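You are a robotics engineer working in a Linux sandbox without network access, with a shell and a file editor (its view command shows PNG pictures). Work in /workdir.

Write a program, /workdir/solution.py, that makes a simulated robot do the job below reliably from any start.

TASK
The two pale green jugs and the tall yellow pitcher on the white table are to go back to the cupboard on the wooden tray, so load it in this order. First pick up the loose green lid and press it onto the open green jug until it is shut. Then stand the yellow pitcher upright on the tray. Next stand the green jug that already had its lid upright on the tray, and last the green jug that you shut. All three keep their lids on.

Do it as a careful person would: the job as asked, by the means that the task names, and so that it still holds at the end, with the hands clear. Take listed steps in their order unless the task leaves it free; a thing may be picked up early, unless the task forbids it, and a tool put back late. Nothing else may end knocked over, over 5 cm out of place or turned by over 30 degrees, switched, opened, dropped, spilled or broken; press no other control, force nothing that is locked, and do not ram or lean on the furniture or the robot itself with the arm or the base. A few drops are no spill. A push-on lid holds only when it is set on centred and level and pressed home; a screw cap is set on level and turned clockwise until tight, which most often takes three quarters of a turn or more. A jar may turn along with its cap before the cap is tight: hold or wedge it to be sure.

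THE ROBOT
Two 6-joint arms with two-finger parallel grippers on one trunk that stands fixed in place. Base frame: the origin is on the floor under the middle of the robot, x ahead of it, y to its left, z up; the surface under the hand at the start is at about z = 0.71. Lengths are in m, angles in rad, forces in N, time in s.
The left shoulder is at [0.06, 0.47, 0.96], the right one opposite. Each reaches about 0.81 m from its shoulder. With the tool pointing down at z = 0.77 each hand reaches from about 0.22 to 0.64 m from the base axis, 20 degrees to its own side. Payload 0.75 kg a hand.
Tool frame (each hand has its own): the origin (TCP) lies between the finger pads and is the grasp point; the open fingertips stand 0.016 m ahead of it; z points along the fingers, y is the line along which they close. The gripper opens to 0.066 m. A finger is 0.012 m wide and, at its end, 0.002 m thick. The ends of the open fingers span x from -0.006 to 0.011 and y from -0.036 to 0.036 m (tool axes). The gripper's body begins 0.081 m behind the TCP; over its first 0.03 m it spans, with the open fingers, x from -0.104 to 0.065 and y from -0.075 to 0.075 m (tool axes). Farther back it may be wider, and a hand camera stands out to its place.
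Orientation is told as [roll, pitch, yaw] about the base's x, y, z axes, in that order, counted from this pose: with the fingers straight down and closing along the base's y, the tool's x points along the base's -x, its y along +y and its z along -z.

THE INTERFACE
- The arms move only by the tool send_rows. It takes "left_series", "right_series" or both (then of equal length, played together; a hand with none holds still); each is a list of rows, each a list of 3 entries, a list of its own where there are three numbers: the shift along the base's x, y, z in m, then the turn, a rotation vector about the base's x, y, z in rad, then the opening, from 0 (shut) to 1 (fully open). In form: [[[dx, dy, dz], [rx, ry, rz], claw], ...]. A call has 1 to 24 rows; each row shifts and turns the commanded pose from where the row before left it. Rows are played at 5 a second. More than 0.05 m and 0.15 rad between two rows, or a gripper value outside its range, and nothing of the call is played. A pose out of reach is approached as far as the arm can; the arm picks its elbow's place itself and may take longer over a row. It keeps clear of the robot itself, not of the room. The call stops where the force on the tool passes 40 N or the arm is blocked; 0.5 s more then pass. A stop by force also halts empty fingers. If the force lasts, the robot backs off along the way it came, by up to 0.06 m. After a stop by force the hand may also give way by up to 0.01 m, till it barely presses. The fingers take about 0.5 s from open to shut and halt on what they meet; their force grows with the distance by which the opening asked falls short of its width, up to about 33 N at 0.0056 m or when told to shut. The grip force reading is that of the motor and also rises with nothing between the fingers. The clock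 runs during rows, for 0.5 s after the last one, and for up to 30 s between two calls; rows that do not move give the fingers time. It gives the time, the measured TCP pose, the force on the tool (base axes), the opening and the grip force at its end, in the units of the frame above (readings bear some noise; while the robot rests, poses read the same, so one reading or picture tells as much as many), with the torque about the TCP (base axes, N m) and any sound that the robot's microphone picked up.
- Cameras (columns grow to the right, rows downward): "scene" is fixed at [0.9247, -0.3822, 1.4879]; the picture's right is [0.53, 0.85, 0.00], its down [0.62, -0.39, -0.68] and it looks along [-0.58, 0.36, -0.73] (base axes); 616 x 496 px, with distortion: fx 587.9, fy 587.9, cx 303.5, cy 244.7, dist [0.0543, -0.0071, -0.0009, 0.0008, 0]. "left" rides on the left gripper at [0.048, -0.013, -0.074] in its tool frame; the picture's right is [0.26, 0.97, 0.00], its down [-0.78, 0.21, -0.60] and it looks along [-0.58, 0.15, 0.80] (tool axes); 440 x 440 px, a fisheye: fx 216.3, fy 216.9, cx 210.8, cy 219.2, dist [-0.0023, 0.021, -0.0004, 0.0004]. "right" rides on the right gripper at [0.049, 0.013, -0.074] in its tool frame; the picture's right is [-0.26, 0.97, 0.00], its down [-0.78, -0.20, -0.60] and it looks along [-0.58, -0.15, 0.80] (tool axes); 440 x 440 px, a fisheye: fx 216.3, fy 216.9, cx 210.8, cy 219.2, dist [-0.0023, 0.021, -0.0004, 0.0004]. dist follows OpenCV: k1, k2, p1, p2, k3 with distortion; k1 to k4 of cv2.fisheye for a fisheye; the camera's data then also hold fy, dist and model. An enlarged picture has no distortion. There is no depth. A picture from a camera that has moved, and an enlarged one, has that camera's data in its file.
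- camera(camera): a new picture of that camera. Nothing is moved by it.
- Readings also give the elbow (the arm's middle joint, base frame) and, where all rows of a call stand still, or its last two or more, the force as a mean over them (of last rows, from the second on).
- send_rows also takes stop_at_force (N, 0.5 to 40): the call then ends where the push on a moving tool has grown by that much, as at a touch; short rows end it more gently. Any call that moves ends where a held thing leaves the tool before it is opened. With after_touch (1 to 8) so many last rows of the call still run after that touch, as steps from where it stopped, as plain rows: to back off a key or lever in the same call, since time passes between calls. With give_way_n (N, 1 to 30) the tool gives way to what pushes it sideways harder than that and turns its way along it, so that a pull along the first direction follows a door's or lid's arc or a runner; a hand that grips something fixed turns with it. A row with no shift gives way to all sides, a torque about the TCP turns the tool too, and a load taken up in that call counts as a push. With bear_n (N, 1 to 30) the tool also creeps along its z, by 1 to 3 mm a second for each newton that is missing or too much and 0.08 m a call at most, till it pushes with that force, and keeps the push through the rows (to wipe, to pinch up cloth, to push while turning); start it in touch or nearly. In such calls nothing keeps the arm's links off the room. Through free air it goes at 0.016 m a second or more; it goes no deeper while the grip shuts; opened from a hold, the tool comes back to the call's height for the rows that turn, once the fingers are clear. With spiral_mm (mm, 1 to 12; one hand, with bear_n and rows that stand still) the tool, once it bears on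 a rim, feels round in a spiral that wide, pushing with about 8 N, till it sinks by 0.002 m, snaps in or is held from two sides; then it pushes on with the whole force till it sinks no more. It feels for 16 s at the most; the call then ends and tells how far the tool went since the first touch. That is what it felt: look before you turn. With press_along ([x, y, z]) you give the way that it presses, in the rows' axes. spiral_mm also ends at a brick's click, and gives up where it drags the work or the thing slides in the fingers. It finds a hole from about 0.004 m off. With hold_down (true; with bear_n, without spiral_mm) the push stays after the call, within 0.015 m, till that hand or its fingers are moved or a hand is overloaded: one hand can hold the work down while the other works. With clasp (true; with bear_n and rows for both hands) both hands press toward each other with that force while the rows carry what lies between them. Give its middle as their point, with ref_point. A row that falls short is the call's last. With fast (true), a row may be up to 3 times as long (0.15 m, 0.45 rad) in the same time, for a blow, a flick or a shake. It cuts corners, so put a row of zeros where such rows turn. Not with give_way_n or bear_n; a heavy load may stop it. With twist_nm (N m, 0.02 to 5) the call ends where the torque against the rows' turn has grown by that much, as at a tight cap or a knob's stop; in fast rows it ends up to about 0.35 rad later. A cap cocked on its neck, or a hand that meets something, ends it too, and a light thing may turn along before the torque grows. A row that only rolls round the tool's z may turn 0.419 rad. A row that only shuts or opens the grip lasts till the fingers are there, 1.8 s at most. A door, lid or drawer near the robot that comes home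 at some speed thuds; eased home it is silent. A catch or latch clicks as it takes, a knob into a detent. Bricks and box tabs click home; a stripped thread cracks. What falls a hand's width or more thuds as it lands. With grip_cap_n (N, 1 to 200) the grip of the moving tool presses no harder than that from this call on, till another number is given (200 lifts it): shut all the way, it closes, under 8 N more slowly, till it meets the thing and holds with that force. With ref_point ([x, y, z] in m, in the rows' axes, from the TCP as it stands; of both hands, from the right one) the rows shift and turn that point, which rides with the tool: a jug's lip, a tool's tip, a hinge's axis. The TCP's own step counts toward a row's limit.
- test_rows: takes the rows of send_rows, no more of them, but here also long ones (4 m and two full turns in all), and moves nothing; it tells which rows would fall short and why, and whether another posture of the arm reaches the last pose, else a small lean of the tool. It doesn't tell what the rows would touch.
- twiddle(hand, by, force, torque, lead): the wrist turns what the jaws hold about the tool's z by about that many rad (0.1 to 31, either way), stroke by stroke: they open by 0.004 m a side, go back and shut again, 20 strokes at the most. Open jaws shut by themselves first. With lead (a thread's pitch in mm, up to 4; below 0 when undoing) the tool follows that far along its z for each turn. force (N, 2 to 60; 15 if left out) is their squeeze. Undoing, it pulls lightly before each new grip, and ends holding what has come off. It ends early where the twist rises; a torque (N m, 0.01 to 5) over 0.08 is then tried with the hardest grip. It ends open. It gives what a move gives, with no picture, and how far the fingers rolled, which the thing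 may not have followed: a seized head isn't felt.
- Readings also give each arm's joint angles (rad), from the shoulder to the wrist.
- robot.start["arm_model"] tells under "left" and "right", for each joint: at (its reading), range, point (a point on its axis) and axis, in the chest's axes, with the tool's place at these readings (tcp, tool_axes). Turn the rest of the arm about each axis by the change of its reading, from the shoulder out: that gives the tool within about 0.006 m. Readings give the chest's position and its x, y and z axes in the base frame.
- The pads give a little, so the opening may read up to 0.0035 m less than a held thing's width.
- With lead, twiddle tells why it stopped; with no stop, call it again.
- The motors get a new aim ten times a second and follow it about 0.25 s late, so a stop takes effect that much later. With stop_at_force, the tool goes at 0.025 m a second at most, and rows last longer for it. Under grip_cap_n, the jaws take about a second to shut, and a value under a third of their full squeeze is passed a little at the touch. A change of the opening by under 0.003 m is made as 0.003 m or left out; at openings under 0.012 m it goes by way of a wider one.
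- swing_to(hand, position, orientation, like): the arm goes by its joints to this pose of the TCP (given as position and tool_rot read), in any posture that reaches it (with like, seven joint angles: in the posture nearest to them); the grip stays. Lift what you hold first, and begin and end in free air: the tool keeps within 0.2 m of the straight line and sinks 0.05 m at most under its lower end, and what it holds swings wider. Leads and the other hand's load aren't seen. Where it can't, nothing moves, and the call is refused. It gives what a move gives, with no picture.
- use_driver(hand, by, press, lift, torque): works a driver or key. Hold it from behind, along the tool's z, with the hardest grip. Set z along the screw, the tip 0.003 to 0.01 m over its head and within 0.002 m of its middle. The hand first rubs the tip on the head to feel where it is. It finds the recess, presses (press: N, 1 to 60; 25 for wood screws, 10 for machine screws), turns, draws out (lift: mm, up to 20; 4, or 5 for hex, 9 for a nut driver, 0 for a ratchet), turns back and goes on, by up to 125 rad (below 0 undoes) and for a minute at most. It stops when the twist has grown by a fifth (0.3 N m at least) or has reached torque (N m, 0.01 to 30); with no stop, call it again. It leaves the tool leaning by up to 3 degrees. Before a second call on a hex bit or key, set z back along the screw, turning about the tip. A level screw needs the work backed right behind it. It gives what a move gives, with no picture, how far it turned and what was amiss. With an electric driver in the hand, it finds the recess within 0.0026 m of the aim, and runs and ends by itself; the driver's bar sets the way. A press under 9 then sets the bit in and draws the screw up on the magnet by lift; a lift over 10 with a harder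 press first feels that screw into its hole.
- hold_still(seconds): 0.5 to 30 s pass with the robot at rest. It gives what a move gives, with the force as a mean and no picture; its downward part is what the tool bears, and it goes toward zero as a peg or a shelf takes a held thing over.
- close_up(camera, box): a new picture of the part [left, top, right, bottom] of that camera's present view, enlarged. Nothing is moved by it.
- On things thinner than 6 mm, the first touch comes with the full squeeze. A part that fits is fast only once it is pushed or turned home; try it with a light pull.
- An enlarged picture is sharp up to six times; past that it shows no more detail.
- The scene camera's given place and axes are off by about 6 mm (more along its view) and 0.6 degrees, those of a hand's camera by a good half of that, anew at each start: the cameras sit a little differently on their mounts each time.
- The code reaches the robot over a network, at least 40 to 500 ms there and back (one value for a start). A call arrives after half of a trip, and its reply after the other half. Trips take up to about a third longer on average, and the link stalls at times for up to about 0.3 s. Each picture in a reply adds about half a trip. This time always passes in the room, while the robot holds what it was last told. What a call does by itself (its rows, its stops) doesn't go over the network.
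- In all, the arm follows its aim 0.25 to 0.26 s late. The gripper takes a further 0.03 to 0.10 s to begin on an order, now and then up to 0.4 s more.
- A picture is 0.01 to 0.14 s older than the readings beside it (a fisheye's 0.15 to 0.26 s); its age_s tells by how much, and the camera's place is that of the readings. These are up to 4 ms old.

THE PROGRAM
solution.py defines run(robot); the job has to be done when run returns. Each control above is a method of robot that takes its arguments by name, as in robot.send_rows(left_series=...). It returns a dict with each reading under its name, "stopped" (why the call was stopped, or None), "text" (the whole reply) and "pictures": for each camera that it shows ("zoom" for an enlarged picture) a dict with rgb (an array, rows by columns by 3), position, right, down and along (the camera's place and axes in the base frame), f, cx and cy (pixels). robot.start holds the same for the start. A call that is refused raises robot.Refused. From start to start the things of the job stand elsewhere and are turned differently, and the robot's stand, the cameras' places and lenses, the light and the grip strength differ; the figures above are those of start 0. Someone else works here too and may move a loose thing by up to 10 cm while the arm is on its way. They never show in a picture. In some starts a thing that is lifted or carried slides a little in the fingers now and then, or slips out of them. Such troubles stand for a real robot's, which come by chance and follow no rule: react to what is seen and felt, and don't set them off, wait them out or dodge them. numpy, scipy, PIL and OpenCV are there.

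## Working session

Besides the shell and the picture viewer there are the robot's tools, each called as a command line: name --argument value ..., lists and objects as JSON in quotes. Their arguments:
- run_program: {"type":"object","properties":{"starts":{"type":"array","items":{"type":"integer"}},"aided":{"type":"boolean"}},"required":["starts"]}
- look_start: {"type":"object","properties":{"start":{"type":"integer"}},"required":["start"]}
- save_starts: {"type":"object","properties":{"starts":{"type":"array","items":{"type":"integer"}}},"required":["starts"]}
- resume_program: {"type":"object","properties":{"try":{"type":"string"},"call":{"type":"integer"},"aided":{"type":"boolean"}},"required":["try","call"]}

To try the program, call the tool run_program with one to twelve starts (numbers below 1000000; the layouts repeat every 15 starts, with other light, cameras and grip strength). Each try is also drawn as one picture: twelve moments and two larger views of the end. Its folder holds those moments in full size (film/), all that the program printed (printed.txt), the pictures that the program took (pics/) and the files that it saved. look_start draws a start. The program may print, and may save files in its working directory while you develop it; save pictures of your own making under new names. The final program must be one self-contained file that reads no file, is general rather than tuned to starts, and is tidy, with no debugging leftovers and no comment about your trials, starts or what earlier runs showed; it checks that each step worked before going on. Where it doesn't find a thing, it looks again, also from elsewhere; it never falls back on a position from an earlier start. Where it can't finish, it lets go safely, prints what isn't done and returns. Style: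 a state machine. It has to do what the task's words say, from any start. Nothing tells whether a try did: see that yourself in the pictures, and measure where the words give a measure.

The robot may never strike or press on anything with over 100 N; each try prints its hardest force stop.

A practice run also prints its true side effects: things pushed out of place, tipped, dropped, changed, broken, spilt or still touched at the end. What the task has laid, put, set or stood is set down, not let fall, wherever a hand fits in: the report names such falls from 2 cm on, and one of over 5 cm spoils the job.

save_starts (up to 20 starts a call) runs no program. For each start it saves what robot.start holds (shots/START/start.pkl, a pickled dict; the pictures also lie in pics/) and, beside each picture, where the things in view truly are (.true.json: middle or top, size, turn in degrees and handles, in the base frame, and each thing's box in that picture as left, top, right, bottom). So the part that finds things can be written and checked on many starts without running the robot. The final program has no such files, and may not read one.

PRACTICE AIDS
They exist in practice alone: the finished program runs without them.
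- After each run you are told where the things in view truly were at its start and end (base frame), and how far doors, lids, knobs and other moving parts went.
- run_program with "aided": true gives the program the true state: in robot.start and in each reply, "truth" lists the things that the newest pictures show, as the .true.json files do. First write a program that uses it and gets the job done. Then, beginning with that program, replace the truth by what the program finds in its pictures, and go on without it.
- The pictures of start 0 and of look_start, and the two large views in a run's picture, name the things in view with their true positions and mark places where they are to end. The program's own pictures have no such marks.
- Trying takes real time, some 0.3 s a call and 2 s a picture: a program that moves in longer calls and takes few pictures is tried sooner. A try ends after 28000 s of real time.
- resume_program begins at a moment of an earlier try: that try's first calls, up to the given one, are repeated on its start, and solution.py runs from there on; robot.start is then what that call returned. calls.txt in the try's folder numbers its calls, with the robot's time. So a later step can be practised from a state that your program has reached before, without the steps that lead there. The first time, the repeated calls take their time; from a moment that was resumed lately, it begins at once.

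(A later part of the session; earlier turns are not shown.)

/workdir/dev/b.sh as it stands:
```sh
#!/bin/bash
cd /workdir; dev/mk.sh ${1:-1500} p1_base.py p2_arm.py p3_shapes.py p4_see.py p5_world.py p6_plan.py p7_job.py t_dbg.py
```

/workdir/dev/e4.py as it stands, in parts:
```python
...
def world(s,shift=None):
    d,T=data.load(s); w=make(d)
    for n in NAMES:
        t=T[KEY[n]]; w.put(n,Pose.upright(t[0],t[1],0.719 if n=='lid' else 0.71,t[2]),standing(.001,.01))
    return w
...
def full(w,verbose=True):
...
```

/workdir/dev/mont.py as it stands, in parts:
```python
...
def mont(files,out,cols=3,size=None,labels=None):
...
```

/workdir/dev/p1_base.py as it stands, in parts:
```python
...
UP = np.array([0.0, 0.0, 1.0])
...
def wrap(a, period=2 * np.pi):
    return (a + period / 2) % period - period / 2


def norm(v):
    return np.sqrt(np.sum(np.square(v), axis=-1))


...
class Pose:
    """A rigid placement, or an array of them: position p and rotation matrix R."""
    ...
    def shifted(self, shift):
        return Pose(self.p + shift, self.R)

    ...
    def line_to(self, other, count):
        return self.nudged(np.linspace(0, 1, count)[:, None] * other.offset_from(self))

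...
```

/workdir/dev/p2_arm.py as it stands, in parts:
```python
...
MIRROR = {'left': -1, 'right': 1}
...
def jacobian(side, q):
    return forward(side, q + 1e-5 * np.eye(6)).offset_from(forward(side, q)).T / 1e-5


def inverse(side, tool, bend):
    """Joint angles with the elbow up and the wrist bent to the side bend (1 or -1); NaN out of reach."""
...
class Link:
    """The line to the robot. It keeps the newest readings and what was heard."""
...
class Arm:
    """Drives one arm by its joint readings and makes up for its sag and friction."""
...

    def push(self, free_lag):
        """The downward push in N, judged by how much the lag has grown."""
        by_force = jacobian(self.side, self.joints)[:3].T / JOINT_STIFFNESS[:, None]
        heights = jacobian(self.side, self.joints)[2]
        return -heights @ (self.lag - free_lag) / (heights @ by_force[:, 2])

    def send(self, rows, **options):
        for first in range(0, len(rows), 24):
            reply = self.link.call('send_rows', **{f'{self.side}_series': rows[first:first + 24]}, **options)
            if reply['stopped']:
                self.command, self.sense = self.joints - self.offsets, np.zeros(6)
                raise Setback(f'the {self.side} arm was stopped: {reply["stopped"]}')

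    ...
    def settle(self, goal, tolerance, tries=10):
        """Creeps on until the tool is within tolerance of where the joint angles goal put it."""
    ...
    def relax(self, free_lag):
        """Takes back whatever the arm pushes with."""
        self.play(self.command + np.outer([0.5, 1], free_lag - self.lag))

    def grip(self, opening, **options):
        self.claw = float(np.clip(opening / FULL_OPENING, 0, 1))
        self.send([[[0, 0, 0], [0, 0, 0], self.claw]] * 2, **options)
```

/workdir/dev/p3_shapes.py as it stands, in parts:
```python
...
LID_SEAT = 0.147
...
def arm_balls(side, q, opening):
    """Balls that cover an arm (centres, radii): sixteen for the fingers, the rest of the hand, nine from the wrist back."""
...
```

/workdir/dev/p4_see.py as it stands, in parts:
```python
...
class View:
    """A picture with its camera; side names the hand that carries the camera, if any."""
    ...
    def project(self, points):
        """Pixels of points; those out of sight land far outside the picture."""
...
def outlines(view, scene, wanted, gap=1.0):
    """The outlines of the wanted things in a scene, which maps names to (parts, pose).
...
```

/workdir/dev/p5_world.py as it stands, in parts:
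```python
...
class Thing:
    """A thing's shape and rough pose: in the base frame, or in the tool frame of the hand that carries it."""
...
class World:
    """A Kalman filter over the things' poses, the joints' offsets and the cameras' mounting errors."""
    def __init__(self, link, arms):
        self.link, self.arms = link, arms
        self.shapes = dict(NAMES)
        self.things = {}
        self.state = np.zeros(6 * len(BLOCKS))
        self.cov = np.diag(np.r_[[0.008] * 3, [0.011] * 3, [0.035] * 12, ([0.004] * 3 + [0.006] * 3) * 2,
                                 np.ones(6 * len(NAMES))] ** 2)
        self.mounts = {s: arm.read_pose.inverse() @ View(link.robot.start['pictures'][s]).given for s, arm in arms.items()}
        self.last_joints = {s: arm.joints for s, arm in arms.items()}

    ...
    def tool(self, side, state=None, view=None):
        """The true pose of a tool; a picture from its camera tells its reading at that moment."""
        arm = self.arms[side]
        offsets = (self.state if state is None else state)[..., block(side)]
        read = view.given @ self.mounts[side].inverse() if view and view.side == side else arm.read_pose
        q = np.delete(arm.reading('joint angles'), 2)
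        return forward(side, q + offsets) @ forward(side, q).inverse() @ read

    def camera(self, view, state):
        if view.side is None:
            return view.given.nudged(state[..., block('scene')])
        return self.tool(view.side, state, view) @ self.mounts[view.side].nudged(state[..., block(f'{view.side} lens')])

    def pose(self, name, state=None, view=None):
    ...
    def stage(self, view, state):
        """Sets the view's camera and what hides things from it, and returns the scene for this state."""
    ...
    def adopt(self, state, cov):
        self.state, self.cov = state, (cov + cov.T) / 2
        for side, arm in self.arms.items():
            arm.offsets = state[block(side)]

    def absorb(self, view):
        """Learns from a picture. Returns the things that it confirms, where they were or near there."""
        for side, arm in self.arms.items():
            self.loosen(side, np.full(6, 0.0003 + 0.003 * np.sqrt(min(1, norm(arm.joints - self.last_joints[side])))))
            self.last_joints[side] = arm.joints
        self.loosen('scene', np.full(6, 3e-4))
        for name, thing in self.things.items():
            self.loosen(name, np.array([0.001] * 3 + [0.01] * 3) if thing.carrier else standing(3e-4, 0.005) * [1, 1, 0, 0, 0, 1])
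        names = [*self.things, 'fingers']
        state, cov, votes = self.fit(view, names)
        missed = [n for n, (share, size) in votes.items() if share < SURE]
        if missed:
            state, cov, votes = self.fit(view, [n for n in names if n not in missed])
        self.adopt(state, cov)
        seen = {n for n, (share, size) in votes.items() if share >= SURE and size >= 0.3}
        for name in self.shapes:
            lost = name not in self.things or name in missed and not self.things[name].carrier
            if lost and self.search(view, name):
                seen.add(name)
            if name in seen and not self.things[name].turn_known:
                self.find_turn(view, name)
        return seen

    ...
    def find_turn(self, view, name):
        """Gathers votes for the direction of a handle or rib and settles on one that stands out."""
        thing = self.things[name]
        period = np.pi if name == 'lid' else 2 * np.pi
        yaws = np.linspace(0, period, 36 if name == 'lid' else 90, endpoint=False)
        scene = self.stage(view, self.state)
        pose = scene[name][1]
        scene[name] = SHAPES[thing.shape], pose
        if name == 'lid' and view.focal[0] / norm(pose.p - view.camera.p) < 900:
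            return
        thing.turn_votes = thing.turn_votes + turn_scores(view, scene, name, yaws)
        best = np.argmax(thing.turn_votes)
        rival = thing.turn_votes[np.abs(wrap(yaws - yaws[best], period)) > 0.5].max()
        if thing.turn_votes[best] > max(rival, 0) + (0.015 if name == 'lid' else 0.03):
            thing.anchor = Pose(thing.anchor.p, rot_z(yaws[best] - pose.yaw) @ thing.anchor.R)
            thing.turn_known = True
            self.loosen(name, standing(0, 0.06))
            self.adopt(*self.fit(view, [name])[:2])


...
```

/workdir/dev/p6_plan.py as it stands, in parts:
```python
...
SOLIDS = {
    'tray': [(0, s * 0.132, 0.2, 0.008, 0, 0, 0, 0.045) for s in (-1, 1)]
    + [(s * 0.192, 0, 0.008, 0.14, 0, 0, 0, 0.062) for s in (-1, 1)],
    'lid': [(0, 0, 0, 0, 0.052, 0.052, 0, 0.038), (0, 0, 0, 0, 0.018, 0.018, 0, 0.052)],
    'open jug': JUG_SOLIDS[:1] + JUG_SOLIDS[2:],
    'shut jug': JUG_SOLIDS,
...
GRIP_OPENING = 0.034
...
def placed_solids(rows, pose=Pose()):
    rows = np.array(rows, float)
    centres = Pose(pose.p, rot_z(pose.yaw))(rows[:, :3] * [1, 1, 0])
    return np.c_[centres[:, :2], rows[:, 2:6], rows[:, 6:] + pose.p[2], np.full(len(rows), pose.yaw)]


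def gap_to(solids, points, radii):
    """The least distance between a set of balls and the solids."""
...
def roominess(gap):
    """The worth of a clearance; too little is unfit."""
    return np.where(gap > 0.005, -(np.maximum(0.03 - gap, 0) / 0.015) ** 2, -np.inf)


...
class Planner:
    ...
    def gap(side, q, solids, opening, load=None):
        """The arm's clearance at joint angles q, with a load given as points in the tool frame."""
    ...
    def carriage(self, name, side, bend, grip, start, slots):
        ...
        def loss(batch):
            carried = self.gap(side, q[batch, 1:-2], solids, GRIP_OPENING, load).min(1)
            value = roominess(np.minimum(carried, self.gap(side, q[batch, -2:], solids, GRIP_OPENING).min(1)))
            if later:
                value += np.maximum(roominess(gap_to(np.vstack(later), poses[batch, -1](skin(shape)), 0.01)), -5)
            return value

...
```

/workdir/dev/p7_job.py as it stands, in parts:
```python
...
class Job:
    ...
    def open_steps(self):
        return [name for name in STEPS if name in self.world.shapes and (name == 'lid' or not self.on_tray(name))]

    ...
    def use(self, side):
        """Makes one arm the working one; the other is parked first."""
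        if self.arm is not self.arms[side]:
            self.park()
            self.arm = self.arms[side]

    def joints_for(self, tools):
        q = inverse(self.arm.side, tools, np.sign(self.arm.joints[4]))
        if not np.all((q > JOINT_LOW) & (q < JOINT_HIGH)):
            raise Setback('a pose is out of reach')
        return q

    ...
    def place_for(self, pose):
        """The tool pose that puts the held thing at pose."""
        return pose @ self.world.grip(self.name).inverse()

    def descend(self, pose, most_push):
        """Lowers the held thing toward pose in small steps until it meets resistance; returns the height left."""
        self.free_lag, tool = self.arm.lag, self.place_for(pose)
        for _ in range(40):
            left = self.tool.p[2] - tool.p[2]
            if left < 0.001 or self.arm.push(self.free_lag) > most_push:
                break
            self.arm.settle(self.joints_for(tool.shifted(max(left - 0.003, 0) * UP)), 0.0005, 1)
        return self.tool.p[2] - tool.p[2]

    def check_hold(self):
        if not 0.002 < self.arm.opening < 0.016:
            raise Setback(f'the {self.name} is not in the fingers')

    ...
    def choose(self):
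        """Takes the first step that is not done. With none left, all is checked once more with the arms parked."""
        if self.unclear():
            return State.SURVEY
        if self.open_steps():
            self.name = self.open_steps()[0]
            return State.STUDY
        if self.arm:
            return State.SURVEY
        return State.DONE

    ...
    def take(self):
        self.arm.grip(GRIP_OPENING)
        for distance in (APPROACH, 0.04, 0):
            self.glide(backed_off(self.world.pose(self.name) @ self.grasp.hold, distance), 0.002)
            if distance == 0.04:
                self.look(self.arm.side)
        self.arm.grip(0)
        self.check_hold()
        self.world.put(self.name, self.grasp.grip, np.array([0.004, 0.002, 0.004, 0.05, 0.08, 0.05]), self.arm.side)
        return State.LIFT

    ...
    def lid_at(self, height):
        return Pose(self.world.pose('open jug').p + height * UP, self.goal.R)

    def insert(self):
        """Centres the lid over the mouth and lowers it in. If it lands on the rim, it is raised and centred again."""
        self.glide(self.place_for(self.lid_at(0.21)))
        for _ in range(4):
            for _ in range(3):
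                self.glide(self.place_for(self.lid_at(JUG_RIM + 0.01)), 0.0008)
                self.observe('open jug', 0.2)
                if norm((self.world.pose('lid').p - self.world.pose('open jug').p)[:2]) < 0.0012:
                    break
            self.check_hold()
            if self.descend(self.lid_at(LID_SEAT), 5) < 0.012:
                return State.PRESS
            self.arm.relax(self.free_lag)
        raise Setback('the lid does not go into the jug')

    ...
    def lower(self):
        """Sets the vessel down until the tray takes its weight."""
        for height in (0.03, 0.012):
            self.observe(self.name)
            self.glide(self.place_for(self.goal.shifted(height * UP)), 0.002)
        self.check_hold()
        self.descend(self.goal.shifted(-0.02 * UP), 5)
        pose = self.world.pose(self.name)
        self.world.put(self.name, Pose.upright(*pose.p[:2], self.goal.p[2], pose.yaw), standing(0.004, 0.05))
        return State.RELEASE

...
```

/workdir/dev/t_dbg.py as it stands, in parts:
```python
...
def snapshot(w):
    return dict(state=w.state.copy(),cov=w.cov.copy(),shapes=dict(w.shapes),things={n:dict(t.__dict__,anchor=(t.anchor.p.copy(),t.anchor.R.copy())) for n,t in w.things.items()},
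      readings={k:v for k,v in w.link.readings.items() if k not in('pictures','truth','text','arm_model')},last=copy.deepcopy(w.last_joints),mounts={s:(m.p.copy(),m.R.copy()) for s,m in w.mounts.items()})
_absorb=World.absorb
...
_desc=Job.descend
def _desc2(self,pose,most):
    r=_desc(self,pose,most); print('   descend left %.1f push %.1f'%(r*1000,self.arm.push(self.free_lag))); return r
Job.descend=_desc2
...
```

View /tmp/m.png

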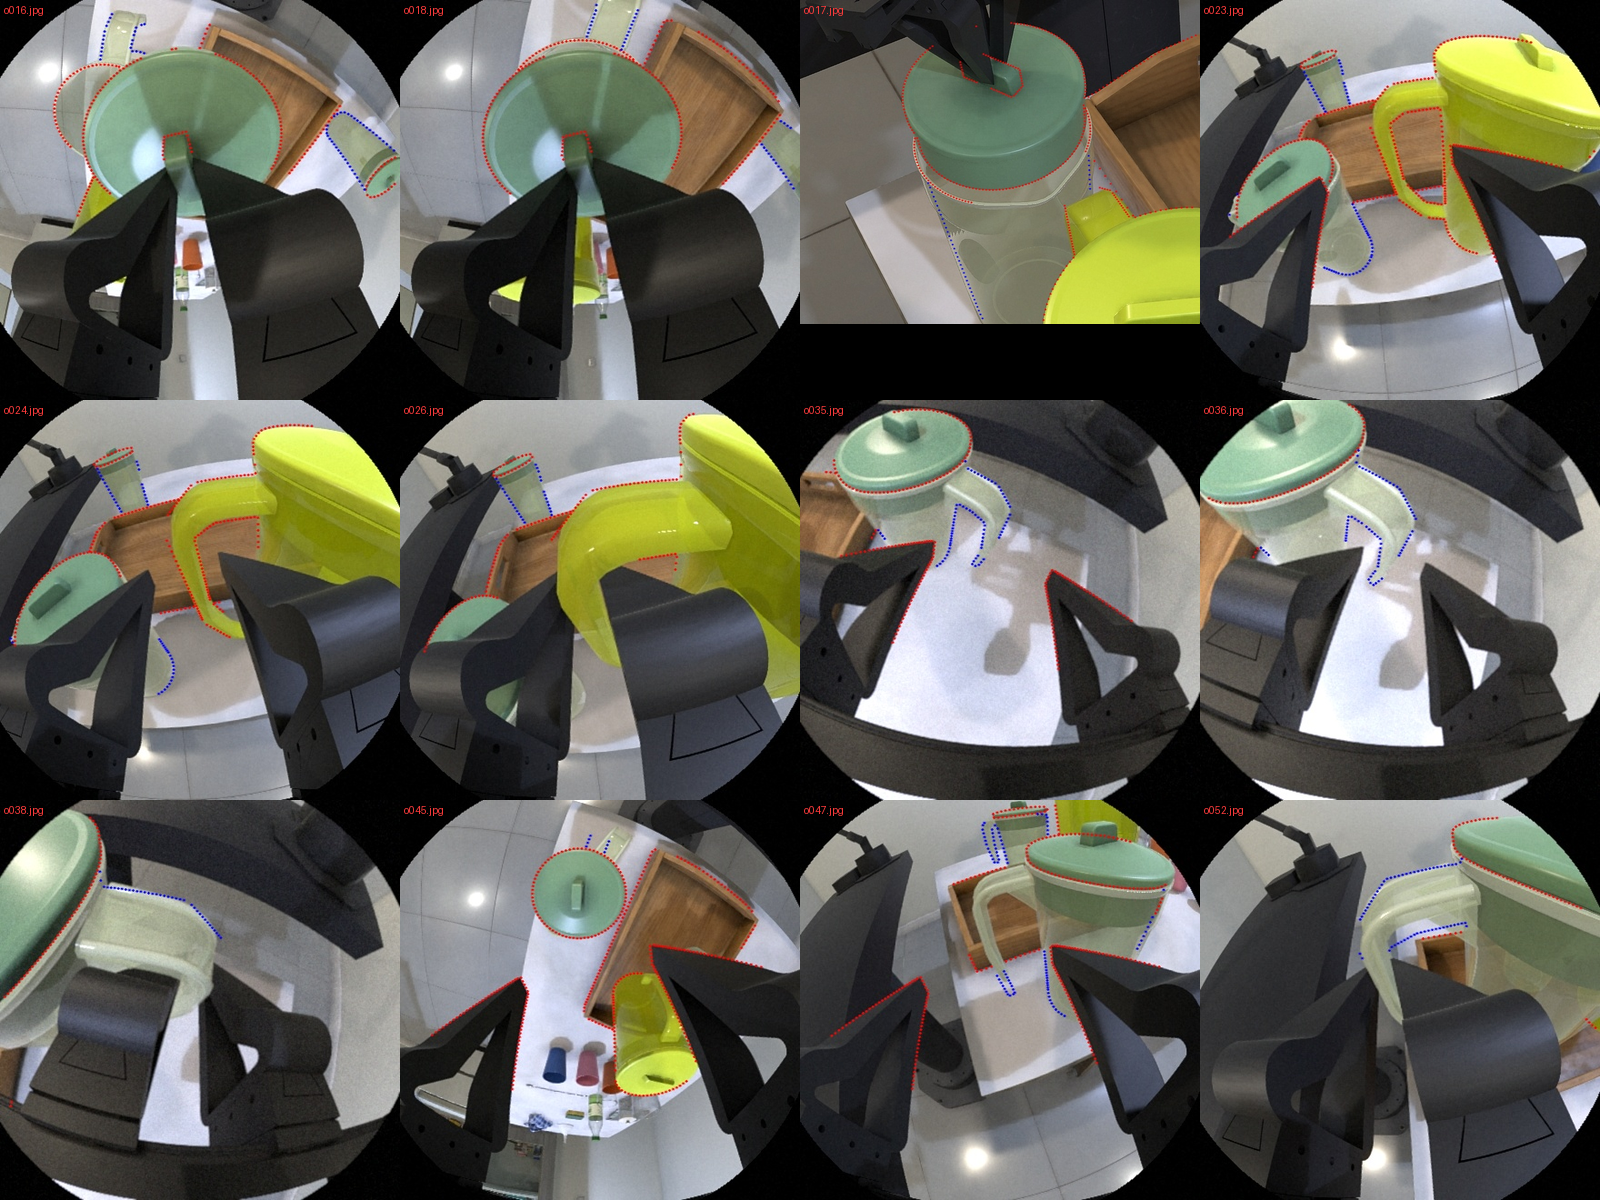

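```bash
cd /workdir; export OMP_NUM_THREADS=1; cat > dev/rp.py <<'EOF'
# restores logged moments
from lab import *
use('p1_base.py','p2_arm.py','p3_shapes.py','p4_see.py','p5_world.py','p6_plan.py','p7_job.py')
class FakeRobot:
    def __init__(s,start): s.start=start
def load(d): return pickle.load(open('/workdir/runs/'+d+'/log.pkl','rb'))
def picture(s):
    p=dict(s['pic']); p['rgb']=cv2.imdecode(p['rgb'],1); return p
def restore(s):
    link=Link(FakeRobot(s['readings'])); arms={k:Arm(link,k) for k in MIRROR}
    w=World.__new__(World); w.link,w.arms=link,arms; w.shapes=dict(s['shapes']); w.things={}
    for n,t in s['things'].items():
        th=Thing(t['shape'],None); th.__dict__.update(t); th.anchor=Pose(*t['anchor']); w.things[n]=th
    w.mounts={k:Pose(*m) for k,m in s['mounts'].items()}; w.last_joints=dict(s['last']); w.adopt(s['state'].copy(),s['cov'].copy())
    return w,View(picture(s),s['side'])
def true_pose(w,name,truth):
    kind={'tray':'wooden tray','lid':'jug lid','pitcher':'pitcher'}.get(name,'jug'); p=w.pose(name); best=None
    for t in truth:
        if t['name']!=kind: continue
        y=np.radians(t['yaw']-(0 if name=='tray' else 90)); c=np.array(t['centre'],float)
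        c[:2]-={'pitcher':0.021,'jug':0.0195}.get(kind,0)*np.array([np.cos(y),np.sin(y)]); c[2]-={'pitcher':0.116,'jug':0.0865,'jug lid':0.026,'wooden tray':0.031}[kind]
        if norm(c-p.p)<0.13 and(best is None or norm(c-p.p)<norm(best[0]-p.p)): best=(c,y,t.get('tilt',0))
    return best
def overlay(w,v,gain=1.5,scale=1,balls=False):
    sc=w.stage(v,w.state); im=cv2.resize(np.clip(v.rgb*gain,0,255).astype(np.uint8),None,fx=scale,fy=scale,interpolation=cv2.INTER_CUBIC)
    for o in outlines(v,sc,list(sc)):
        for p in v.project(sc[o.name][1](o.points)): cv2.circle(im,tuple(np.round(((p+.5)*scale-.5)*16).astype(int)),12,(255,0,0) if o.part.cue!='tint' else (0,0,255),-1,cv2.LINE_AA,4)
    if balls:
        for c,r in zip(*v.balls): cv2.circle(im,tuple(np.round(v.project(c)*scale).astype(int)),int(r*v.focal[0]/norm(c-v.camera.p)*scale),(0,200,255),1,cv2.LINE_AA)
    return im
def line(w,seen,truth):
    o=[]
    for n in w.things:
        t=true_pose(w,n,truth); p=w.pose(n); s=('+' if n in seen else '-')+{'lidded jug':'J','open jug':'O','lid':'L','tray':'T','pitcher':'P'}[n]+('' if w.things[n].turn_known else '?')
        if t is not None and (n in seen or w.things[n].carrier):
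            d=(p.p-t[0])*1000; s+='(%.1f %.1f%s %.0f)'%(d[0],d[1],' z%.1f t%.1f/%.1f'%(d[2],np.degrees(p.tilt),t[2]) if w.things[n].carrier else '',np.degrees(wrap(p.yaw-t[1],np.pi if n in('lid','tray') else 2*np.pi)))
        o.append(s)
    return ' '.join(o)
EOF
cat > /tmp/e.py <<'EOF'
import sys; sys.path.insert(0,'dev')
from rp import *
S,T=load('014_start0'); ims=[]
for k in (22,25,27,31,34,49):
    w,v=restore(S[k]); w.absorb(v); ims.append(overlay(w,v,3.0,1,True))
mont(ims,'/tmp/m.png',3)
for t in T:
    if t['state'] in('lift','carry') and 90<t['n']<98: print(t['n'],t['state'],t['tool'],np.round(t['cmd']-t['q']+t['off'],3))
w,v=restore(S[27]); w0,_=restore(S[26]); P=Planner(w0); S0=placed_solids(SOLIDS['shut jug'],w0.pose('open jug'))
tools=w0.tool('right').shifted([0,0,0.04]).line_to(w.tool('right'),12); q=inverse('right',tools,1); C,r=arm_balls('right',q,0.011)
G=np.array([gap_to(S0,C[:,i:i+1],r[i:i+1]) for i in range(len(r))]); print(G.min(0),G.argmin(0))
EOF
python3 /tmp/e.py
```

```text
93 lift [ 0.4975 -0.2162  0.9142] [ 0.007 -0.062 -0.009  0.004 -0.003  0.001]
96 carry [ 0.4883 -0.2164  0.9622] [ 0.005 -0.055 -0.001  0.008 -0.003 -0.008]
97 carry [ 0.4808 -0.0638  0.9725] [ 0.004 -0.01  -0.019  0.005  0.004 -0.005]
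[0.0575 0.0544 0.0465 0.0396 0.034  0.0299 0.0275 0.0268 0.0278 0.0306 0.035  0.0409] [ 8 26 26 26 26 26 26 26 26 26 26 26]
```

View /tmp/m.png

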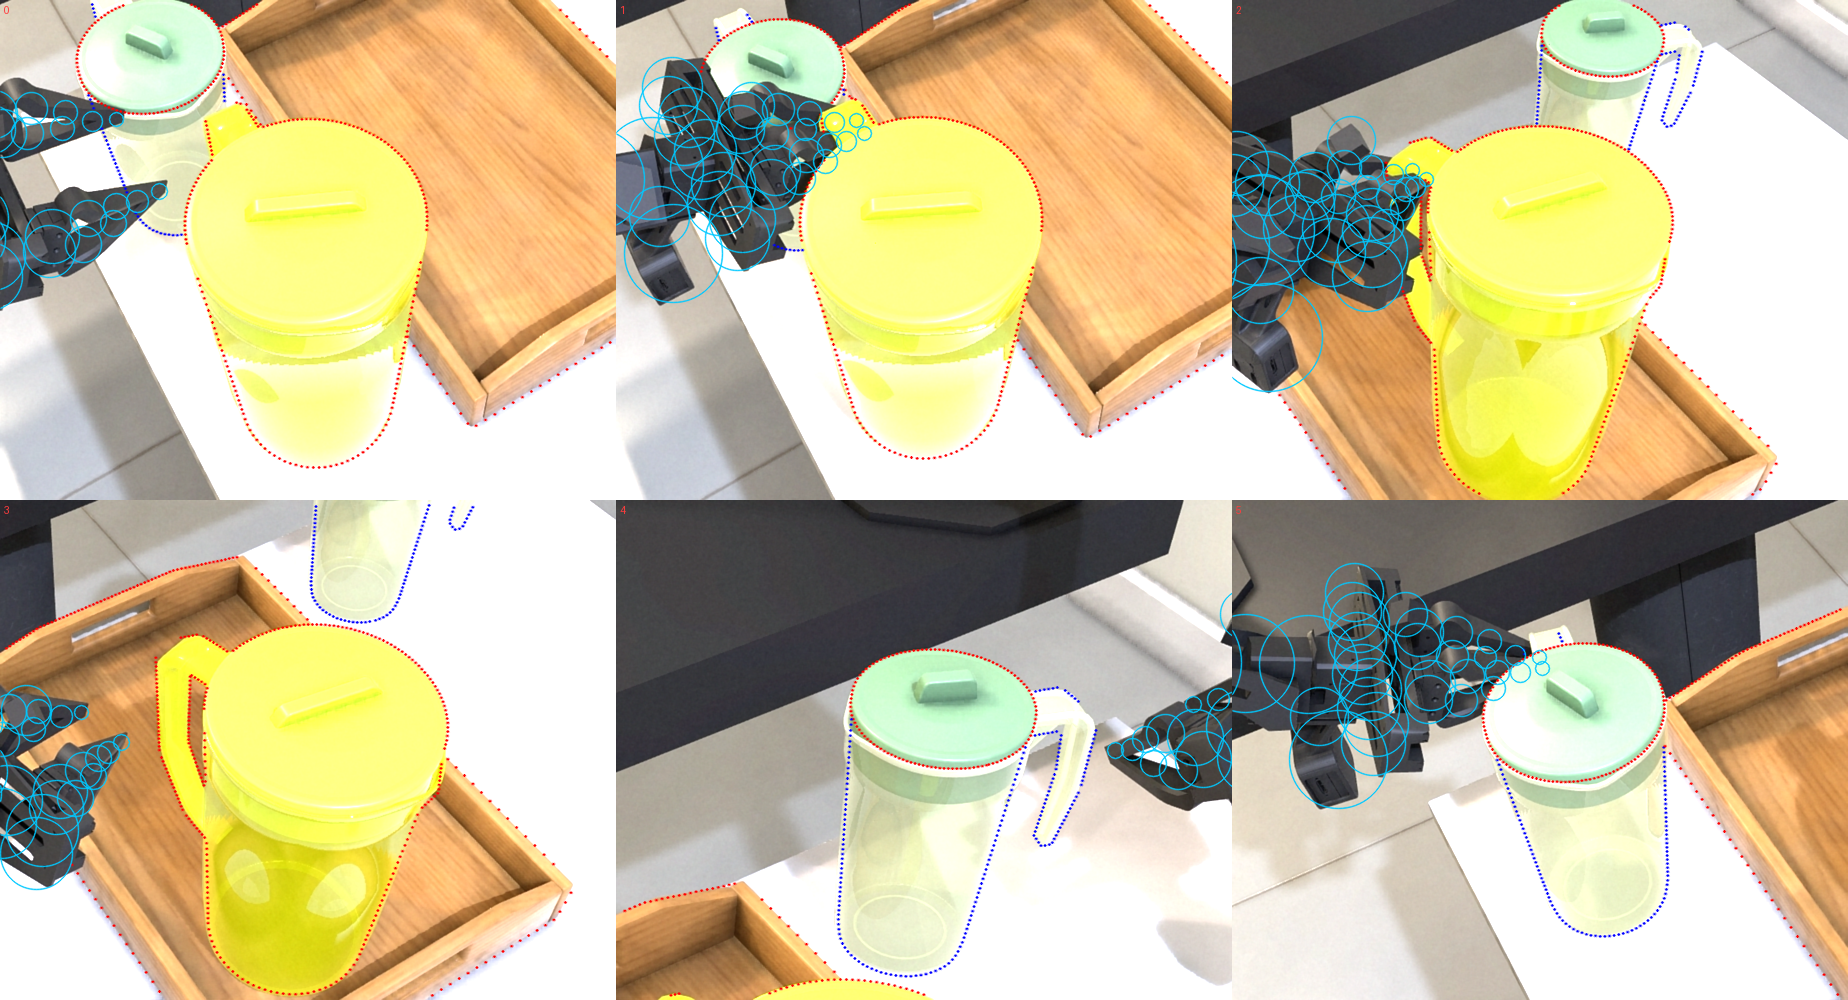

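```bash
cd /workdir; export OMP_NUM_THREADS=1; cat > /tmp/e.py <<'EOF'
import sys; sys.path.insert(0,'dev')
from rp import *
S,T=load('014_start0')
for k in range(18,34): print(k,[(t['centre'],t['yaw'],t.get('tilt')) for t in S[k]['truth'] if t['name']=='jug' and t['centre'][1]<0])
w0,_=restore(S[26]); S0=placed_solids(SOLIDS['shut jug'],w0.pose('open jug'))
for t in T:
    if 84<t['n']<120 and t['side']=='right':
        C,r=arm_balls('right',t['q'],t['w']); G=np.array([gap_to(S0,C[i:i+1],r[i:i+1]) for i in range(len(r))]); print(t['n'],t['state'],t['t'],'%.0f'%(G.min()*1000),G.argmin(),t['tool'],t['f'])
EOF
python3 /tmp/e.py | cut -c1-150; ls runs/014_start0/film
```

```text
18 [([0.38, -0.235, 0.797], -90.0, 0)]
19 [([0.38, -0.235, 0.797], -90.0, 0)]
20 [([0.38, -0.235, 0.797], -90.0, 0)]
21 [([0.38, -0.235, 0.797], -90.0, 0)]
22 [([0.38, -0.235, 0.797], -90.0, 0)]
23 [([0.38, -0.235, 0.797], -90.0, 0)]
24 [([0.38, -0.235, 0.797], -90.0, 0)]
25 [([0.38, -0.235, 0.797], -90.0, 0)]
26 [([0.38, -0.235, 0.797], -90.0, 0)]
27 [([0.38, -0.235, 0.797], -90.0, 0)]
28 [([0.38, -0.235, 0.797], -90.0, 0)]
29 [([0.38, -0.235, 0.797], -90.0, 0)]
30 [([0.38, -0.235, 0.797], -90.0, 0)]
31 [([0.387, -0.238, 0.797], -104.0, 0)]
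32 [([0.387, -0.238, 0.797], -104.0, 0)]
33 [([0.387, -0.238, 0.797], -104.0, 0)]
86 take 121.0 43 0 [ 0.5001 -0.2888  0.9216] [0.4, -1.4, 5.9]
87 take 122.2 38 0 [ 0.4975 -0.287   0.9173] [11.4, -2.0, -4.1]
88 take 124.2 25 0 [ 0.4982 -0.2546  0.9094] [-11.4, -1.8, 4.5]
89 take 125.0 23 0 [ 0.4979 -0.2535  0.9068] [2.5, -1.8, 4.9]
91 take 127.4 6 8 [ 0.4989 -0.2164  0.8936] [-12.9, -3.2, 5.7]
92 take 128.6 17 8 [ 0.4993 -0.2162  0.8938] [-12.7, -2.0, 4.5]
93 lift 130.6 24 8 [ 0.4975 -0.2162  0.9142] [0.5, 0.2, -12.0]
96 carry 134.1 61 26 [ 0.4883 -0.2164  0.9622] [15.8, 3.3, -7.6]
97 carry 138.1 41 26 [ 0.4808 -0.0638  0.9725] [-18.0, -8.4, 0.3]
100 lower 140.7 32 26 [ 0.48   -0.0641  0.9332] [3.0, 0.3, 3.9]
103 lower 142.9 26 16 [ 0.481  -0.0638  0.9137] [-3.5, -1.1, 2.8]
104 lower 143.7 24 16 [ 0.4814 -0.0639  0.9108] [-8.3, -3.1, 3.3]
105 lower 144.5 21 16 [ 0.4818 -0.0637  0.9077] [-1.0, -0.7, 3.7]
106 lower 145.5 18 16 [ 0.4805 -0.0643  0.9045] [-8.0, -3.8, 2.9]
107 lower 146.2 16 16 [ 0.4814 -0.064   0.9016] [-16.6, -7.2, 2.8]
108 lower 147.0 15 16 [ 0.4814 -0.0639  0.9012] [-16.6, -7.4, 4.6]
109 lower 147.8 15 16 [ 0.4819 -0.0634  0.9012] [1.9, -1.1, 6.1]
110 lower 148.6 14 16 [ 0.4815 -0.0631  0.9009] [3.7, 0.1, 6.3]
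111 lower 149.3 14 16 [ 0.4815 -0.0629  0.9008] [11.3, 3.2, 5.9]
112 lower 150.1 13 16 [ 0.4804 -0.0629  0.9003] [10.5, 4.3, 10.1]
113 lower 150.9 13 16 [ 0.4805 -0.0634  0.8992] [-12.2, -5.4, 10.5]
114 lower 151.7 14 16 [ 0.4813 -0.0632  0.8996] [-9.5, -4.5, 11.4]
115 lower 152.4 13 16 [ 0.4818 -0.0636  0.8989] [-0.1, 1.1, 13.9]
116 release 153.6 1 16 [ 0.4821 -0.0693  0.8819] [3.3, 2.2, 3.3]
117 release 156.2 12 16 [ 0.4982 -0.1374  0.8966] [15.0, 6.5, -7.6]
00_0s.png
01_15s.png
02_35s.png
03_63s.png
04_79s.png
05_95s.png
06_127s.png
07_154s.png
08_186s.png
09_230s.png
10_272s.png
11_292s.png
```

```bash
cd /workdir; export OMP_NUM_THREADS=1; python3 - <<'EOF'
def sub(p,*pairs):
    s=open(p).read()
    for a,b in pairs:
        assert s.count(a)==1,(p,a,s.count(a)); s=s.replace(a,b)
    open(p,'w').write(s)
open('dev/ed.py','w').write('''def sub(p,*pairs):
    p='/workdir/dev/'+p; s=open(p).read()
    for a,b in pairs:
        if isinstance(a,tuple):
            assert s.count(a[0])==1,(p,a,s.count(a[0])); i=s.index(a[0]); j=s.index(a[1],i) if a[1] else len(s); s=s[:i]+b+s[j:]
        else:
            assert s.count(a)==1,(p,a,s.count(a)); s=s.replace(a,b)
    open(p,'w').write(s)
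''')
import sys; sys.path.insert(0,'dev')
from ed import sub
sub('p2_arm.py',(("    def push(self","    def send(self"),'''    def strain(self, free_lag):
        """How much farther the command lies below the tool than it did in free air."""
        return jacobian(self.side, self.joints)[2] @ (free_lag - self.lag)

'''))
sub('p5_world.py',("        self.things = {}\n","        self.things = {}\n        self.focus = None  # the thing whose turn is checked anew in every picture\n"),
("            if name in seen and not self.things[name].turn_known:\n","            if name in seen and not self.things[name].carrier and (name == self.focus or not self.things[name].turn_known):\n"),
("        thing.turn_votes = thing.turn_votes + turn_scores","        thing.turn_votes = (0 if thing.turn_known else thing.turn_votes) + turn_scores"))
sub('p6_plan.py',(("            carried = self.gap(side","            if later:"),'''            gaps = np.c_[self.gap(side, q[batch, 1:-3], solids, GRIP_OPENING, load), self.gap(side, q[batch, -3:], solids, GRIP_OPENING)]
            value = roominess(gaps) @ np.r_[np.full(gaps.shape[1] - 3, 0.2), 0.7, 0.7, 0.7]
'''))
sub('p7_job.py',(("    def descend(self","    def check_hold"),'''    def descend(self, pose, beyond, most_strain):
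        """Lowers the held thing in small steps to pose and at most that far beyond, until the tool no longer follows.

        Returns the height that is left. Well short of pose it takes more strain, as the joints may merely stick."""
        free_lag, tool = self.arm.lag, self.place_for(pose)
        for _ in range(40):
            left = self.tool.p[2] - tool.p[2]
            if left + beyond < 0.001 or self.arm.strain(free_lag) > most_strain + np.clip(2 * left - 0.004, 0, 0.008):
                break
            self.arm.settle(self.joints_for(tool.shifted(max(left - 0.003, -beyond) * UP)), 0.0005, 1)
        return self.tool.p[2] - tool.p[2]

'''),
("self.descend(self.lid_at(LID_SEAT), 5)","self.descend(self.lid_at(LID_SEAT), 0, 0.006)"),
("            self.check_hold()\n            if self.descend","            self.check_hold()\n            self.free_lag = self.arm.lag\n            if self.descend"),
("        self.descend(self.goal.shifted(-0.02 * UP), 5)\n","        self.descend(self.goal, 0.02, 0.006)\n        self.arm.relax(self.free_lag)\n"),
("        self.arm.grip(0)\n","        self.free_lag = self.arm.lag\n        self.arm.grip(0)\n"),
("            self.name = self.open_steps()[0]\n","            self.name = self.world.focus = self.open_steps()[0]\n"))
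sub('t_dbg.py',("def _desc2(self,pose,most):\n    r=_desc(self,pose,most); print('   descend left %.1f push %.1f'%(r*1000,self.arm.push(self.free_lag))); return r",
"def _desc2(self,*a):\n    lag=self.arm.lag; r=_desc(self,*a); print('   descend left %.1f strain %.1f'%(r*1000,self.arm.strain(lag)*1000)); return r"),
("last=copy","focus=w.focus,last=copy"))
sub('rp.py',("w.things={}\n","w.things={}; w.focus=s.get('focus')\n"))
EOF
dev/b.sh
```

```text
built
```

run_program --starts '[1,2,3,4,5,6,7,8]' --aided true

```text
start 1: the program ran to its end; ended at 316 s after 198 calls; force stops 0; side effects: none; picture: runs/015_start1/film.png
truly, at the start (base frame, m): jug middle [0.431, -0.374, 0.797], turned -90.0 degrees; pitcher middle [0.639, -0.364, 0.826], turned -90.0 degrees; tray top [0.54, -0.144, 0.719], turned 0.0 degrees; jug middle [0.402, 0.113, 0.797], turned 146.0 degrees; jug lid middle [0.391, 0.097, 0.882], turned 146.0 degrees; jug lid middle [0.48, -0.144, 0.745], turned -90.0 degrees; pitcher lid middle [0.66, -0.364, 0.938], turned -90.0 degrees; wooden tray middle [0.54, -0.144, 0.741], turned 0.0 degrees
truly, at the end (base frame, m): jug middle [0.432, -0.374, 0.797], turned -90.0 degrees; pitcher middle [0.641, -0.188, 0.835], turned -75.0 degrees; tray top [0.54, -0.144, 0.719], turned 0.0 degrees; jug middle [0.402, 0.113, 0.797], turned 146.0 degrees; jug lid middle [0.451, -0.374, 0.882], turned -76.0 degrees
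take: a pose is out of reach
Not done: stand the jug that had its lid on the tray
Not done: stand the jug that was open on the tray
Not done: stand the jug that was open on the tray

start 2: the program ran to its end; ended at 328 s after 207 calls; force stops 0; side effects: none; picture: runs/015_start2/film.png
truly, at the start (base frame, m): jug middle [0.338, -0.14, 0.797], turned -135.0 degrees; pitcher middle [0.493, -0.281, 0.826], turned -135.0 degrees; tray top [0.578, -0.055, 0.719], turned -45.0 degrees; jug middle [0.661, 0.242, 0.797], turned -34.0 degrees; pitcher lid middle [0.508, -0.295, 0.938], turned -135.0 degrees; jug lid middle [0.536, -0.013, 0.745], turned -135.0 degrees; jug lid middle [0.672, 0.258, 0.882], turned -34.0 degrees; wooden tray middle [0.578, -0.055, 0.741], turned -45.0 degrees
truly, at the end (base frame, m): jug middle [0.437, -0.001, 0.806], turned -126.0 degrees; pitcher middle [0.601, -0.154, 0.835], turned -90.0 degrees; tray top [0.578, -0.055, 0.719], turned -45.0 degrees; jug middle [0.597, -0.012, 0.806], turned -34.0 degrees
CHOOSE open jug call 207 t 323

start 3: the program ran to its end; ended at 353 s after 197 calls; force stops 0; side effects: none; picture: runs/015_start3/film.png
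truly, at the start (base frame, m): jug middle [0.43, -0.272, 0.797], turned -90.0 degrees; pitcher middle [0.639, -0.262, 0.826], turned -90.0 degrees; tray top [0.54, -0.042, 0.719], turned 0.0 degrees; jug middle [0.391, 0.214, 0.797], turned -105.0 degrees; jug lid middle [0.41, 0.209, 0.882], turned -105.0 degrees; pitcher lid middle [0.66, -0.262, 0.938], turned -90.0 degrees; jug lid middle [0.48, -0.042, 0.745], turned -90.0 degrees; wooden tray middle [0.54, -0.042, 0.741], turned 0.0 degrees
truly, at the end (base frame, m): jug middle [0.404, -0.105, 0.806], turned -76.0 degrees; pitcher middle [0.625, -0.084, 0.835], turned -80.0 degrees; tray top [0.54, -0.042, 0.719], turned 0.0 degrees; jug middle [0.505, 0.023, 0.806], turned -104.0 degrees
CHOOSE open jug call 197 t 347

start 4: the program ran to its end; ended at 333 s after 206 calls; force stops 0; side effects: none; picture: runs/015_start4/film.png
truly, at the start (base frame, m): jug middle [0.431, -0.328, 0.797], turned -90.0 degrees; pitcher middle [0.639, -0.318, 0.826], turned -90.0 degrees; tray top [0.54, -0.098, 0.719], turned 0.0 degrees; jug middle [0.402, 0.233, 0.797], turned -67.0 degrees; jug lid middle [0.42, 0.241, 0.882], turned -67.0 degrees; pitcher lid middle [0.66, -0.318, 0.938], turned -90.0 degrees; jug lid middle [0.48, -0.098, 0.745], turned -90.0 degrees; wooden tray middle [0.54, -0.098, 0.741], turned 0.0 degrees
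truly, at the end (base frame, m): jug middle [0.403, -0.162, 0.806], turned -75.0 degrees; pitcher middle [0.636, -0.145, 0.835], turned -78.0 degrees; tray top [0.54, -0.098, 0.719], turned 0.0 degrees; jug middle [0.524, -0.04, 0.806], turned -81.0 degrees
CHOOSE open jug call 206 t 328

start 5: the program ran to its end; ended at 194 s after 126 calls; force stops 0; side effects: none; picture: runs/015_start5/film.png
truly, at the start (base frame, m): jug middle [0.43, -0.39, 0.797], turned -90.0 degrees; pitcher middle [0.639, -0.38, 0.826], turned -90.0 degrees; tray top [0.54, -0.16, 0.719], turned 0.0 degrees; jug middle [0.422, 0.142, 0.797], turned 143.0 degrees; jug lid middle [0.41, 0.127, 0.882], turned 143.0 degrees; jug lid middle [0.48, -0.16, 0.745], turned -90.0 degrees; pitcher lid middle [0.66, -0.38, 0.938], turned -90.0 degrees; wooden tray middle [0.54, -0.16, 0.741], turned 0.0 degrees
truly, at the end (base frame, m): jug middle [0.429, -0.39, 0.797], turned -90.0 degrees; pitcher middle [0.64, -0.204, 0.835], turned -77.0 degrees; tray top [0.54, -0.16, 0.719], turned 0.0 degrees; jug middle [0.422, 0.142, 0.797], turned 143.0 degrees; jug lid middle [0.41, 0.127, 0.882], turned 143.0 degrees; jug lid middle [0.449, -0.39, 0.882], turned -76.0 degrees
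take: a pose is out of reach
Not done: stand the jug that had its lid on the tray
Not done: stand the jug that was open on the tray
Not done: stand the jug that was open on the tray

start 6: the program ran to its end; ended at 67 s after 42 calls; force stops 0; side effects: none; picture: runs/015_start6/film.png
truly, at the start (base frame, m): jug middle [0.38, -0.237, 0.797], turned -90.0 degrees; pitcher middle [0.589, -0.227, 0.826], turned -90.0 degrees; tray top [0.49, -0.007, 0.719], turned 0.0 degrees; jug middle [0.322, 0.268, 0.797], turned 114.0 degrees; jug lid middle [0.304, 0.26, 0.882], turned 114.0 degrees; jug lid middle [0.43, -0.007, 0.745], turned -90.0 degrees; wooden tray middle [0.49, -0.007, 0.741], turned 0.0 degrees; pitcher lid middle [0.61, -0.227, 0.938], turned -90.0 degrees
truly, at the end (base frame, m): jug middle [0.38, -0.237, 0.797], turned -90.0 degrees; pitcher middle [0.589, -0.227, 0.826], turned -90.0 degrees; tray top [0.49, -0.007, 0.719], turned 0.0 degrees; jug middle [0.322, 0.268, 0.797], turned 114.0 degrees; jug lid middle [0.43, -0.007, 0.745], turned -90.0 degrees; wooden tray middle [0.49, -0.007, 0.741], turned 0.0 degrees; jug lid middle [0.304, 0.26, 0.882], turned 114.0 degrees; pitcher lid middle [0.61, -0.227, 0.938], turned -90.0 degrees
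take: a pose is out of reach
Not done: press the loose lid onto the open jug
Not done: stand the pitcher on the tray
Not done: stand the jug that had its lid on the tray
Not done: stand the jug that was open on the tray
Not done: stand the jug that was open on the tray

start 7: the program ran to its end; ended at 408 s after 235 calls; force stops 0; side effects: none; picture: runs/015_start7/film.png
truly, at the start (base frame, m): jug middle [0.302, -0.095, 0.797], turned -135.0 degrees; pitcher middle [0.456, -0.235, 0.826], turned -135.0 degrees; tray top [0.542, -0.01, 0.719], turned -45.0 degrees; jug middle [0.611, 0.333, 0.797], turned 129.0 degrees; pitcher lid middle [0.471, -0.25, 0.938], turned -135.0 degrees; jug lid middle [0.499, 0.033, 0.745], turned -135.0 degrees; jug lid middle [0.596, 0.32, 0.882], turned 129.0 degrees; wooden tray middle [0.542, -0.01, 0.741], turned -45.0 degrees
truly, at the end (base frame, m): jug middle [0.403, 0.043, 0.806], turned -123.0 degrees; pitcher middle [0.566, -0.112, 0.835], turned -76.0 degrees; tray top [0.542, -0.01, 0.719], turned -45.0 degrees; jug middle [0.584, 0.061, 0.806], turned 128.0 degrees
CHOOSE open jug call 235 t 403

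start 8: the program ran to its end; ended at 357 s after 191 calls; force stops 0; side effects: none; picture: runs/015_start8/film.png
truly, at the start (base frame, m): jug middle [0.431, -0.334, 0.797], turned -90.0 degrees; pitcher middle [0.639, -0.324, 0.826], turned -90.0 degrees; tray top [0.54, -0.104, 0.719], turned 0.0 degrees; jug middle [0.374, 0.235, 0.797], turned 159.0 degrees; jug lid middle [0.367, 0.217, 0.882], turned 159.0 degrees; pitcher lid middle [0.66, -0.324, 0.938], turned -90.0 degrees; jug lid middle [0.48, -0.104, 0.745], turned -90.0 degrees; wooden tray middle [0.54, -0.104, 0.741], turned 0.0 degrees
truly, at the end (base frame, m): jug middle [0.405, -0.165, 0.806], turned -77.0 degrees; pitcher middle [0.643, -0.149, 0.835], turned -76.0 degrees; tray top [0.54, -0.104, 0.719], turned 0.0 degrees; jug middle [0.525, -0.025, 0.806], turned 162.0 degrees
CHOOSE open jug call 191 t 350
```

```bash
cd /workdir; for s in 1 5 6; do echo == $s; grep -B14 -m1 "out of reach" runs/015_start$s/log.txt | cut -c1-170; done; for s in 1 2 3 4 5 6 7 8; do echo == $s $(grep -E "grasp|descend|heard" runs/015_start$s/log.txt | uniq | sed 's/   grasp//; s/   descend//; s/   heard snap.*/SNAP/;s/strain/s/;s/lean //;s/right/r/;s/ left / l /' | tr '\n' '|' | tr -s ' '| cut -c1-420); done
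```

```text
== 1
  o048 right 0.8s -T +J(-2.5 2.8 1) -P(-0.4 4.4 z0.0 t0.2/0.0 -0) -O
   descend left -0.6 strain 8.4
RELEASE pitcher call 139 t 199 w 0.0110
  o049 scene 1.0s +T(-1.8 4.0 0) -J +P(-0.3 4.3 0) -O
  o050 right 1.9s +T(-1.7 4.3 1) +J(-2.4 3.0 1) +P(0.2 4.3 -1) -O
CHOOSE pitcher call 143 t 204 w 0.0340
STUDY lidded jug call 143 t 204 w 0.0340
   grasp left -1 lean 80 d skew -11 handle v -0.8
  o051 left 0.9s +T(-0.7 3.0 1) +J(-0.3 1.7 0) +P(1.3 2.3 -0) -O
REACH lidded jug call 149 t 223 w 0.0660
   grasp left -1 lean 80 d skew -11 handle v -0.8
  o052 scene 0.8s -T +J(-0.3 1.7 2) -P -O
  o053 left 0.3s -T -J -P -O
TAKE lidded jug call 154 t 232 w 0.0660
take: a pose is out of reach
== 5
  o034 right 0.8s +J(3.0 -0.7 0) -P(0.9 -3.2 z0.3 t0.3/1.0 -1) -T -O
   descend left 0.9 strain 7.4
RELEASE pitcher call 111 t 161 w 0.0110
  o035 scene 1.0s -J +P(2.3 -1.3 0) -T -O
  o036 right 1.7s +J(1.7 -0.0 0) +P(2.6 -1.3 -1) +T(0.5 -0.2 0) -O
CHOOSE pitcher call 115 t 165 w 0.0338
STUDY lidded jug call 115 t 165 w 0.0338
   grasp left -1 lean 80 d skew 0 handle v -0.7
  o037 left 1.0s +J(2.3 -0.7 -0) +P(3.0 -1.8 -1) +T(0.6 -0.4 -0) -O
REACH lidded jug call 121 t 183 w 0.0661
   grasp left -1 lean 80 d skew 0 handle v -0.7
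  o038 scene 0.7s +J(2.3 -0.8 0) -P -T -O
  o039 left 0.3s -J -P -T -O
TAKE lidded jug call 125 t 192 w 0.0661
take: a pose is out of reach
== 6
  o012 right 1.0s +P(-5.6 2.2 1) +T(-8.3 0.7 0) +L(-7.0 0.4 -3) -J -O?
  o013 scene 0.9s +P(-5.7 2.2 1) -T -L -J +O?(-5.6 1.5 -180)
  o014 right 1.2s +P(-4.7 2.1 1) +T(-7.5 0.5 0) +L(-6.3 0.1 -3) -J +O(-4.4 0.8 1)
CHOOSE None call 27 t 47 w 0.0660
STUDY lid call 27 t 47 w 0.0660
   grasp right 1 lean 15 d skew 0 rib v 0.9
  o015 right 0.9s +P(-3.9 2.5 1) +T(-7.0 0.8 0) +L(-5.7 0.4 -3) -J -O
  o016 right 0.3s +P(-4.7 1.5 1) +T(-7.6 -0.1 0) +L(-6.2 -0.5 -3) -J -O
REACH lid call 33 t 56 w 0.0660
   grasp right 1 lean 15 d skew 0 rib v 0.9
  o017 scene 0.5s -P +T(-7.3 0.0 0) +L(-6.3 -0.5 -2) -J -O
  o018 right 1.0s +T(-5.2 1.8 0) +L(-4.2 1.1 -4) -J -O -P
TAKE lid call 36 t 59 w 0.0660
  o019 right 1.1s -T +L(-3.5 1.8 -7) -J -O -P
take: a pose is out of reach
== 1 r 1 15 d skew 0 rib v 1.0| l 4.7 s 14.2|SNAP| r 1 70 U skew 0 handle v -0.0| r 1 70 U skew 0 handle v -0.1| l -0.6 s 8.4| l -1 80 d skew -11 handle v -0.8|
== 2 l 1 45 d skew -11 rib v -1.9| l 1 45 d skew -11 rib v -1.8| l 2.6 s 9.4|SNAP| r 1 80 U skew 0 handle v -0.1| r 1 80 U skew 0 handle v -0.4| l 0.3 s 9.1| l -1 80 d skew 0 handle v -0.7| l -2.6 s 8.0| l 1 70 d skew 11 handle v -0.7| l -4.4 s 7.3|
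== 3 r 1 15 d skew 0 rib v 1.0| r 1 15 d skew 0 rib v 0.9| r 1 25 d skew 0 rib v 0.7| l -0.3 s 2.4|SNAP| r 1 70 U skew 0 handle v -0.4| r 1 70 U skew 0 handle v -0.5| l -1.9 s 6.2| l 1 80 U skew 0 handle v -0.0| l -2.1 s 6.2| r 1 80 U skew 0 handle v -0.0| l -1.9 s 8.2|
== 4 r 1 15 d skew 0 rib v 1.0| l 0.6 s 4.3|SNAP| r 1 70 U skew 0 handle v -0.3| r 1 70 U skew 0 handle v -0.4| l 11.1 s 14.5| l 1 70 U skew 0 handle v -0.3| l -2.9 s 8.3| r 1 80 U skew 0 handle v -0.1| l -2.8 s 7.6|
== 5 r 1 15 d skew 0 rib v 1.0| l 0.9 s 1.4|SNAP| r 1 70 U skew 0 handle v -0.2| r 1 70 U skew 0 handle v -0.3| l 0.9 s 7.4| l -1 80 d skew 0 handle v -0.7|
== 6 r 1 15 d skew 0 rib v 0.9|
== 7 l 1 25 d skew 0 rib v 0.7| l 3.5 s 13.0|SNAP| r -1 80 d skew 0 handle v -1.0| l -0.0 s 6.4| l 1 80 d skew 0 handle v -0.6| l 0.3 s 6.4| l 1 70 d skew 11 handle v -0.7| l -2.6 s 6.7|
== 8 r 1 15 d skew 0 rib v 1.0| l 0.5 s 1.5|SNAP| r 1 70 U skew 0 handle v -0.4| r 1 70 U skew 0 handle v -0.5| l -3.0 s 6.9| l -1 70 d skew -23 handle v -1.5| l -1 70 d skew -23 handle v -1.4| l 0.6 s 8.2| r 1 80 U skew 0 handle v -0.1| l -3.2 s 6.0|
```

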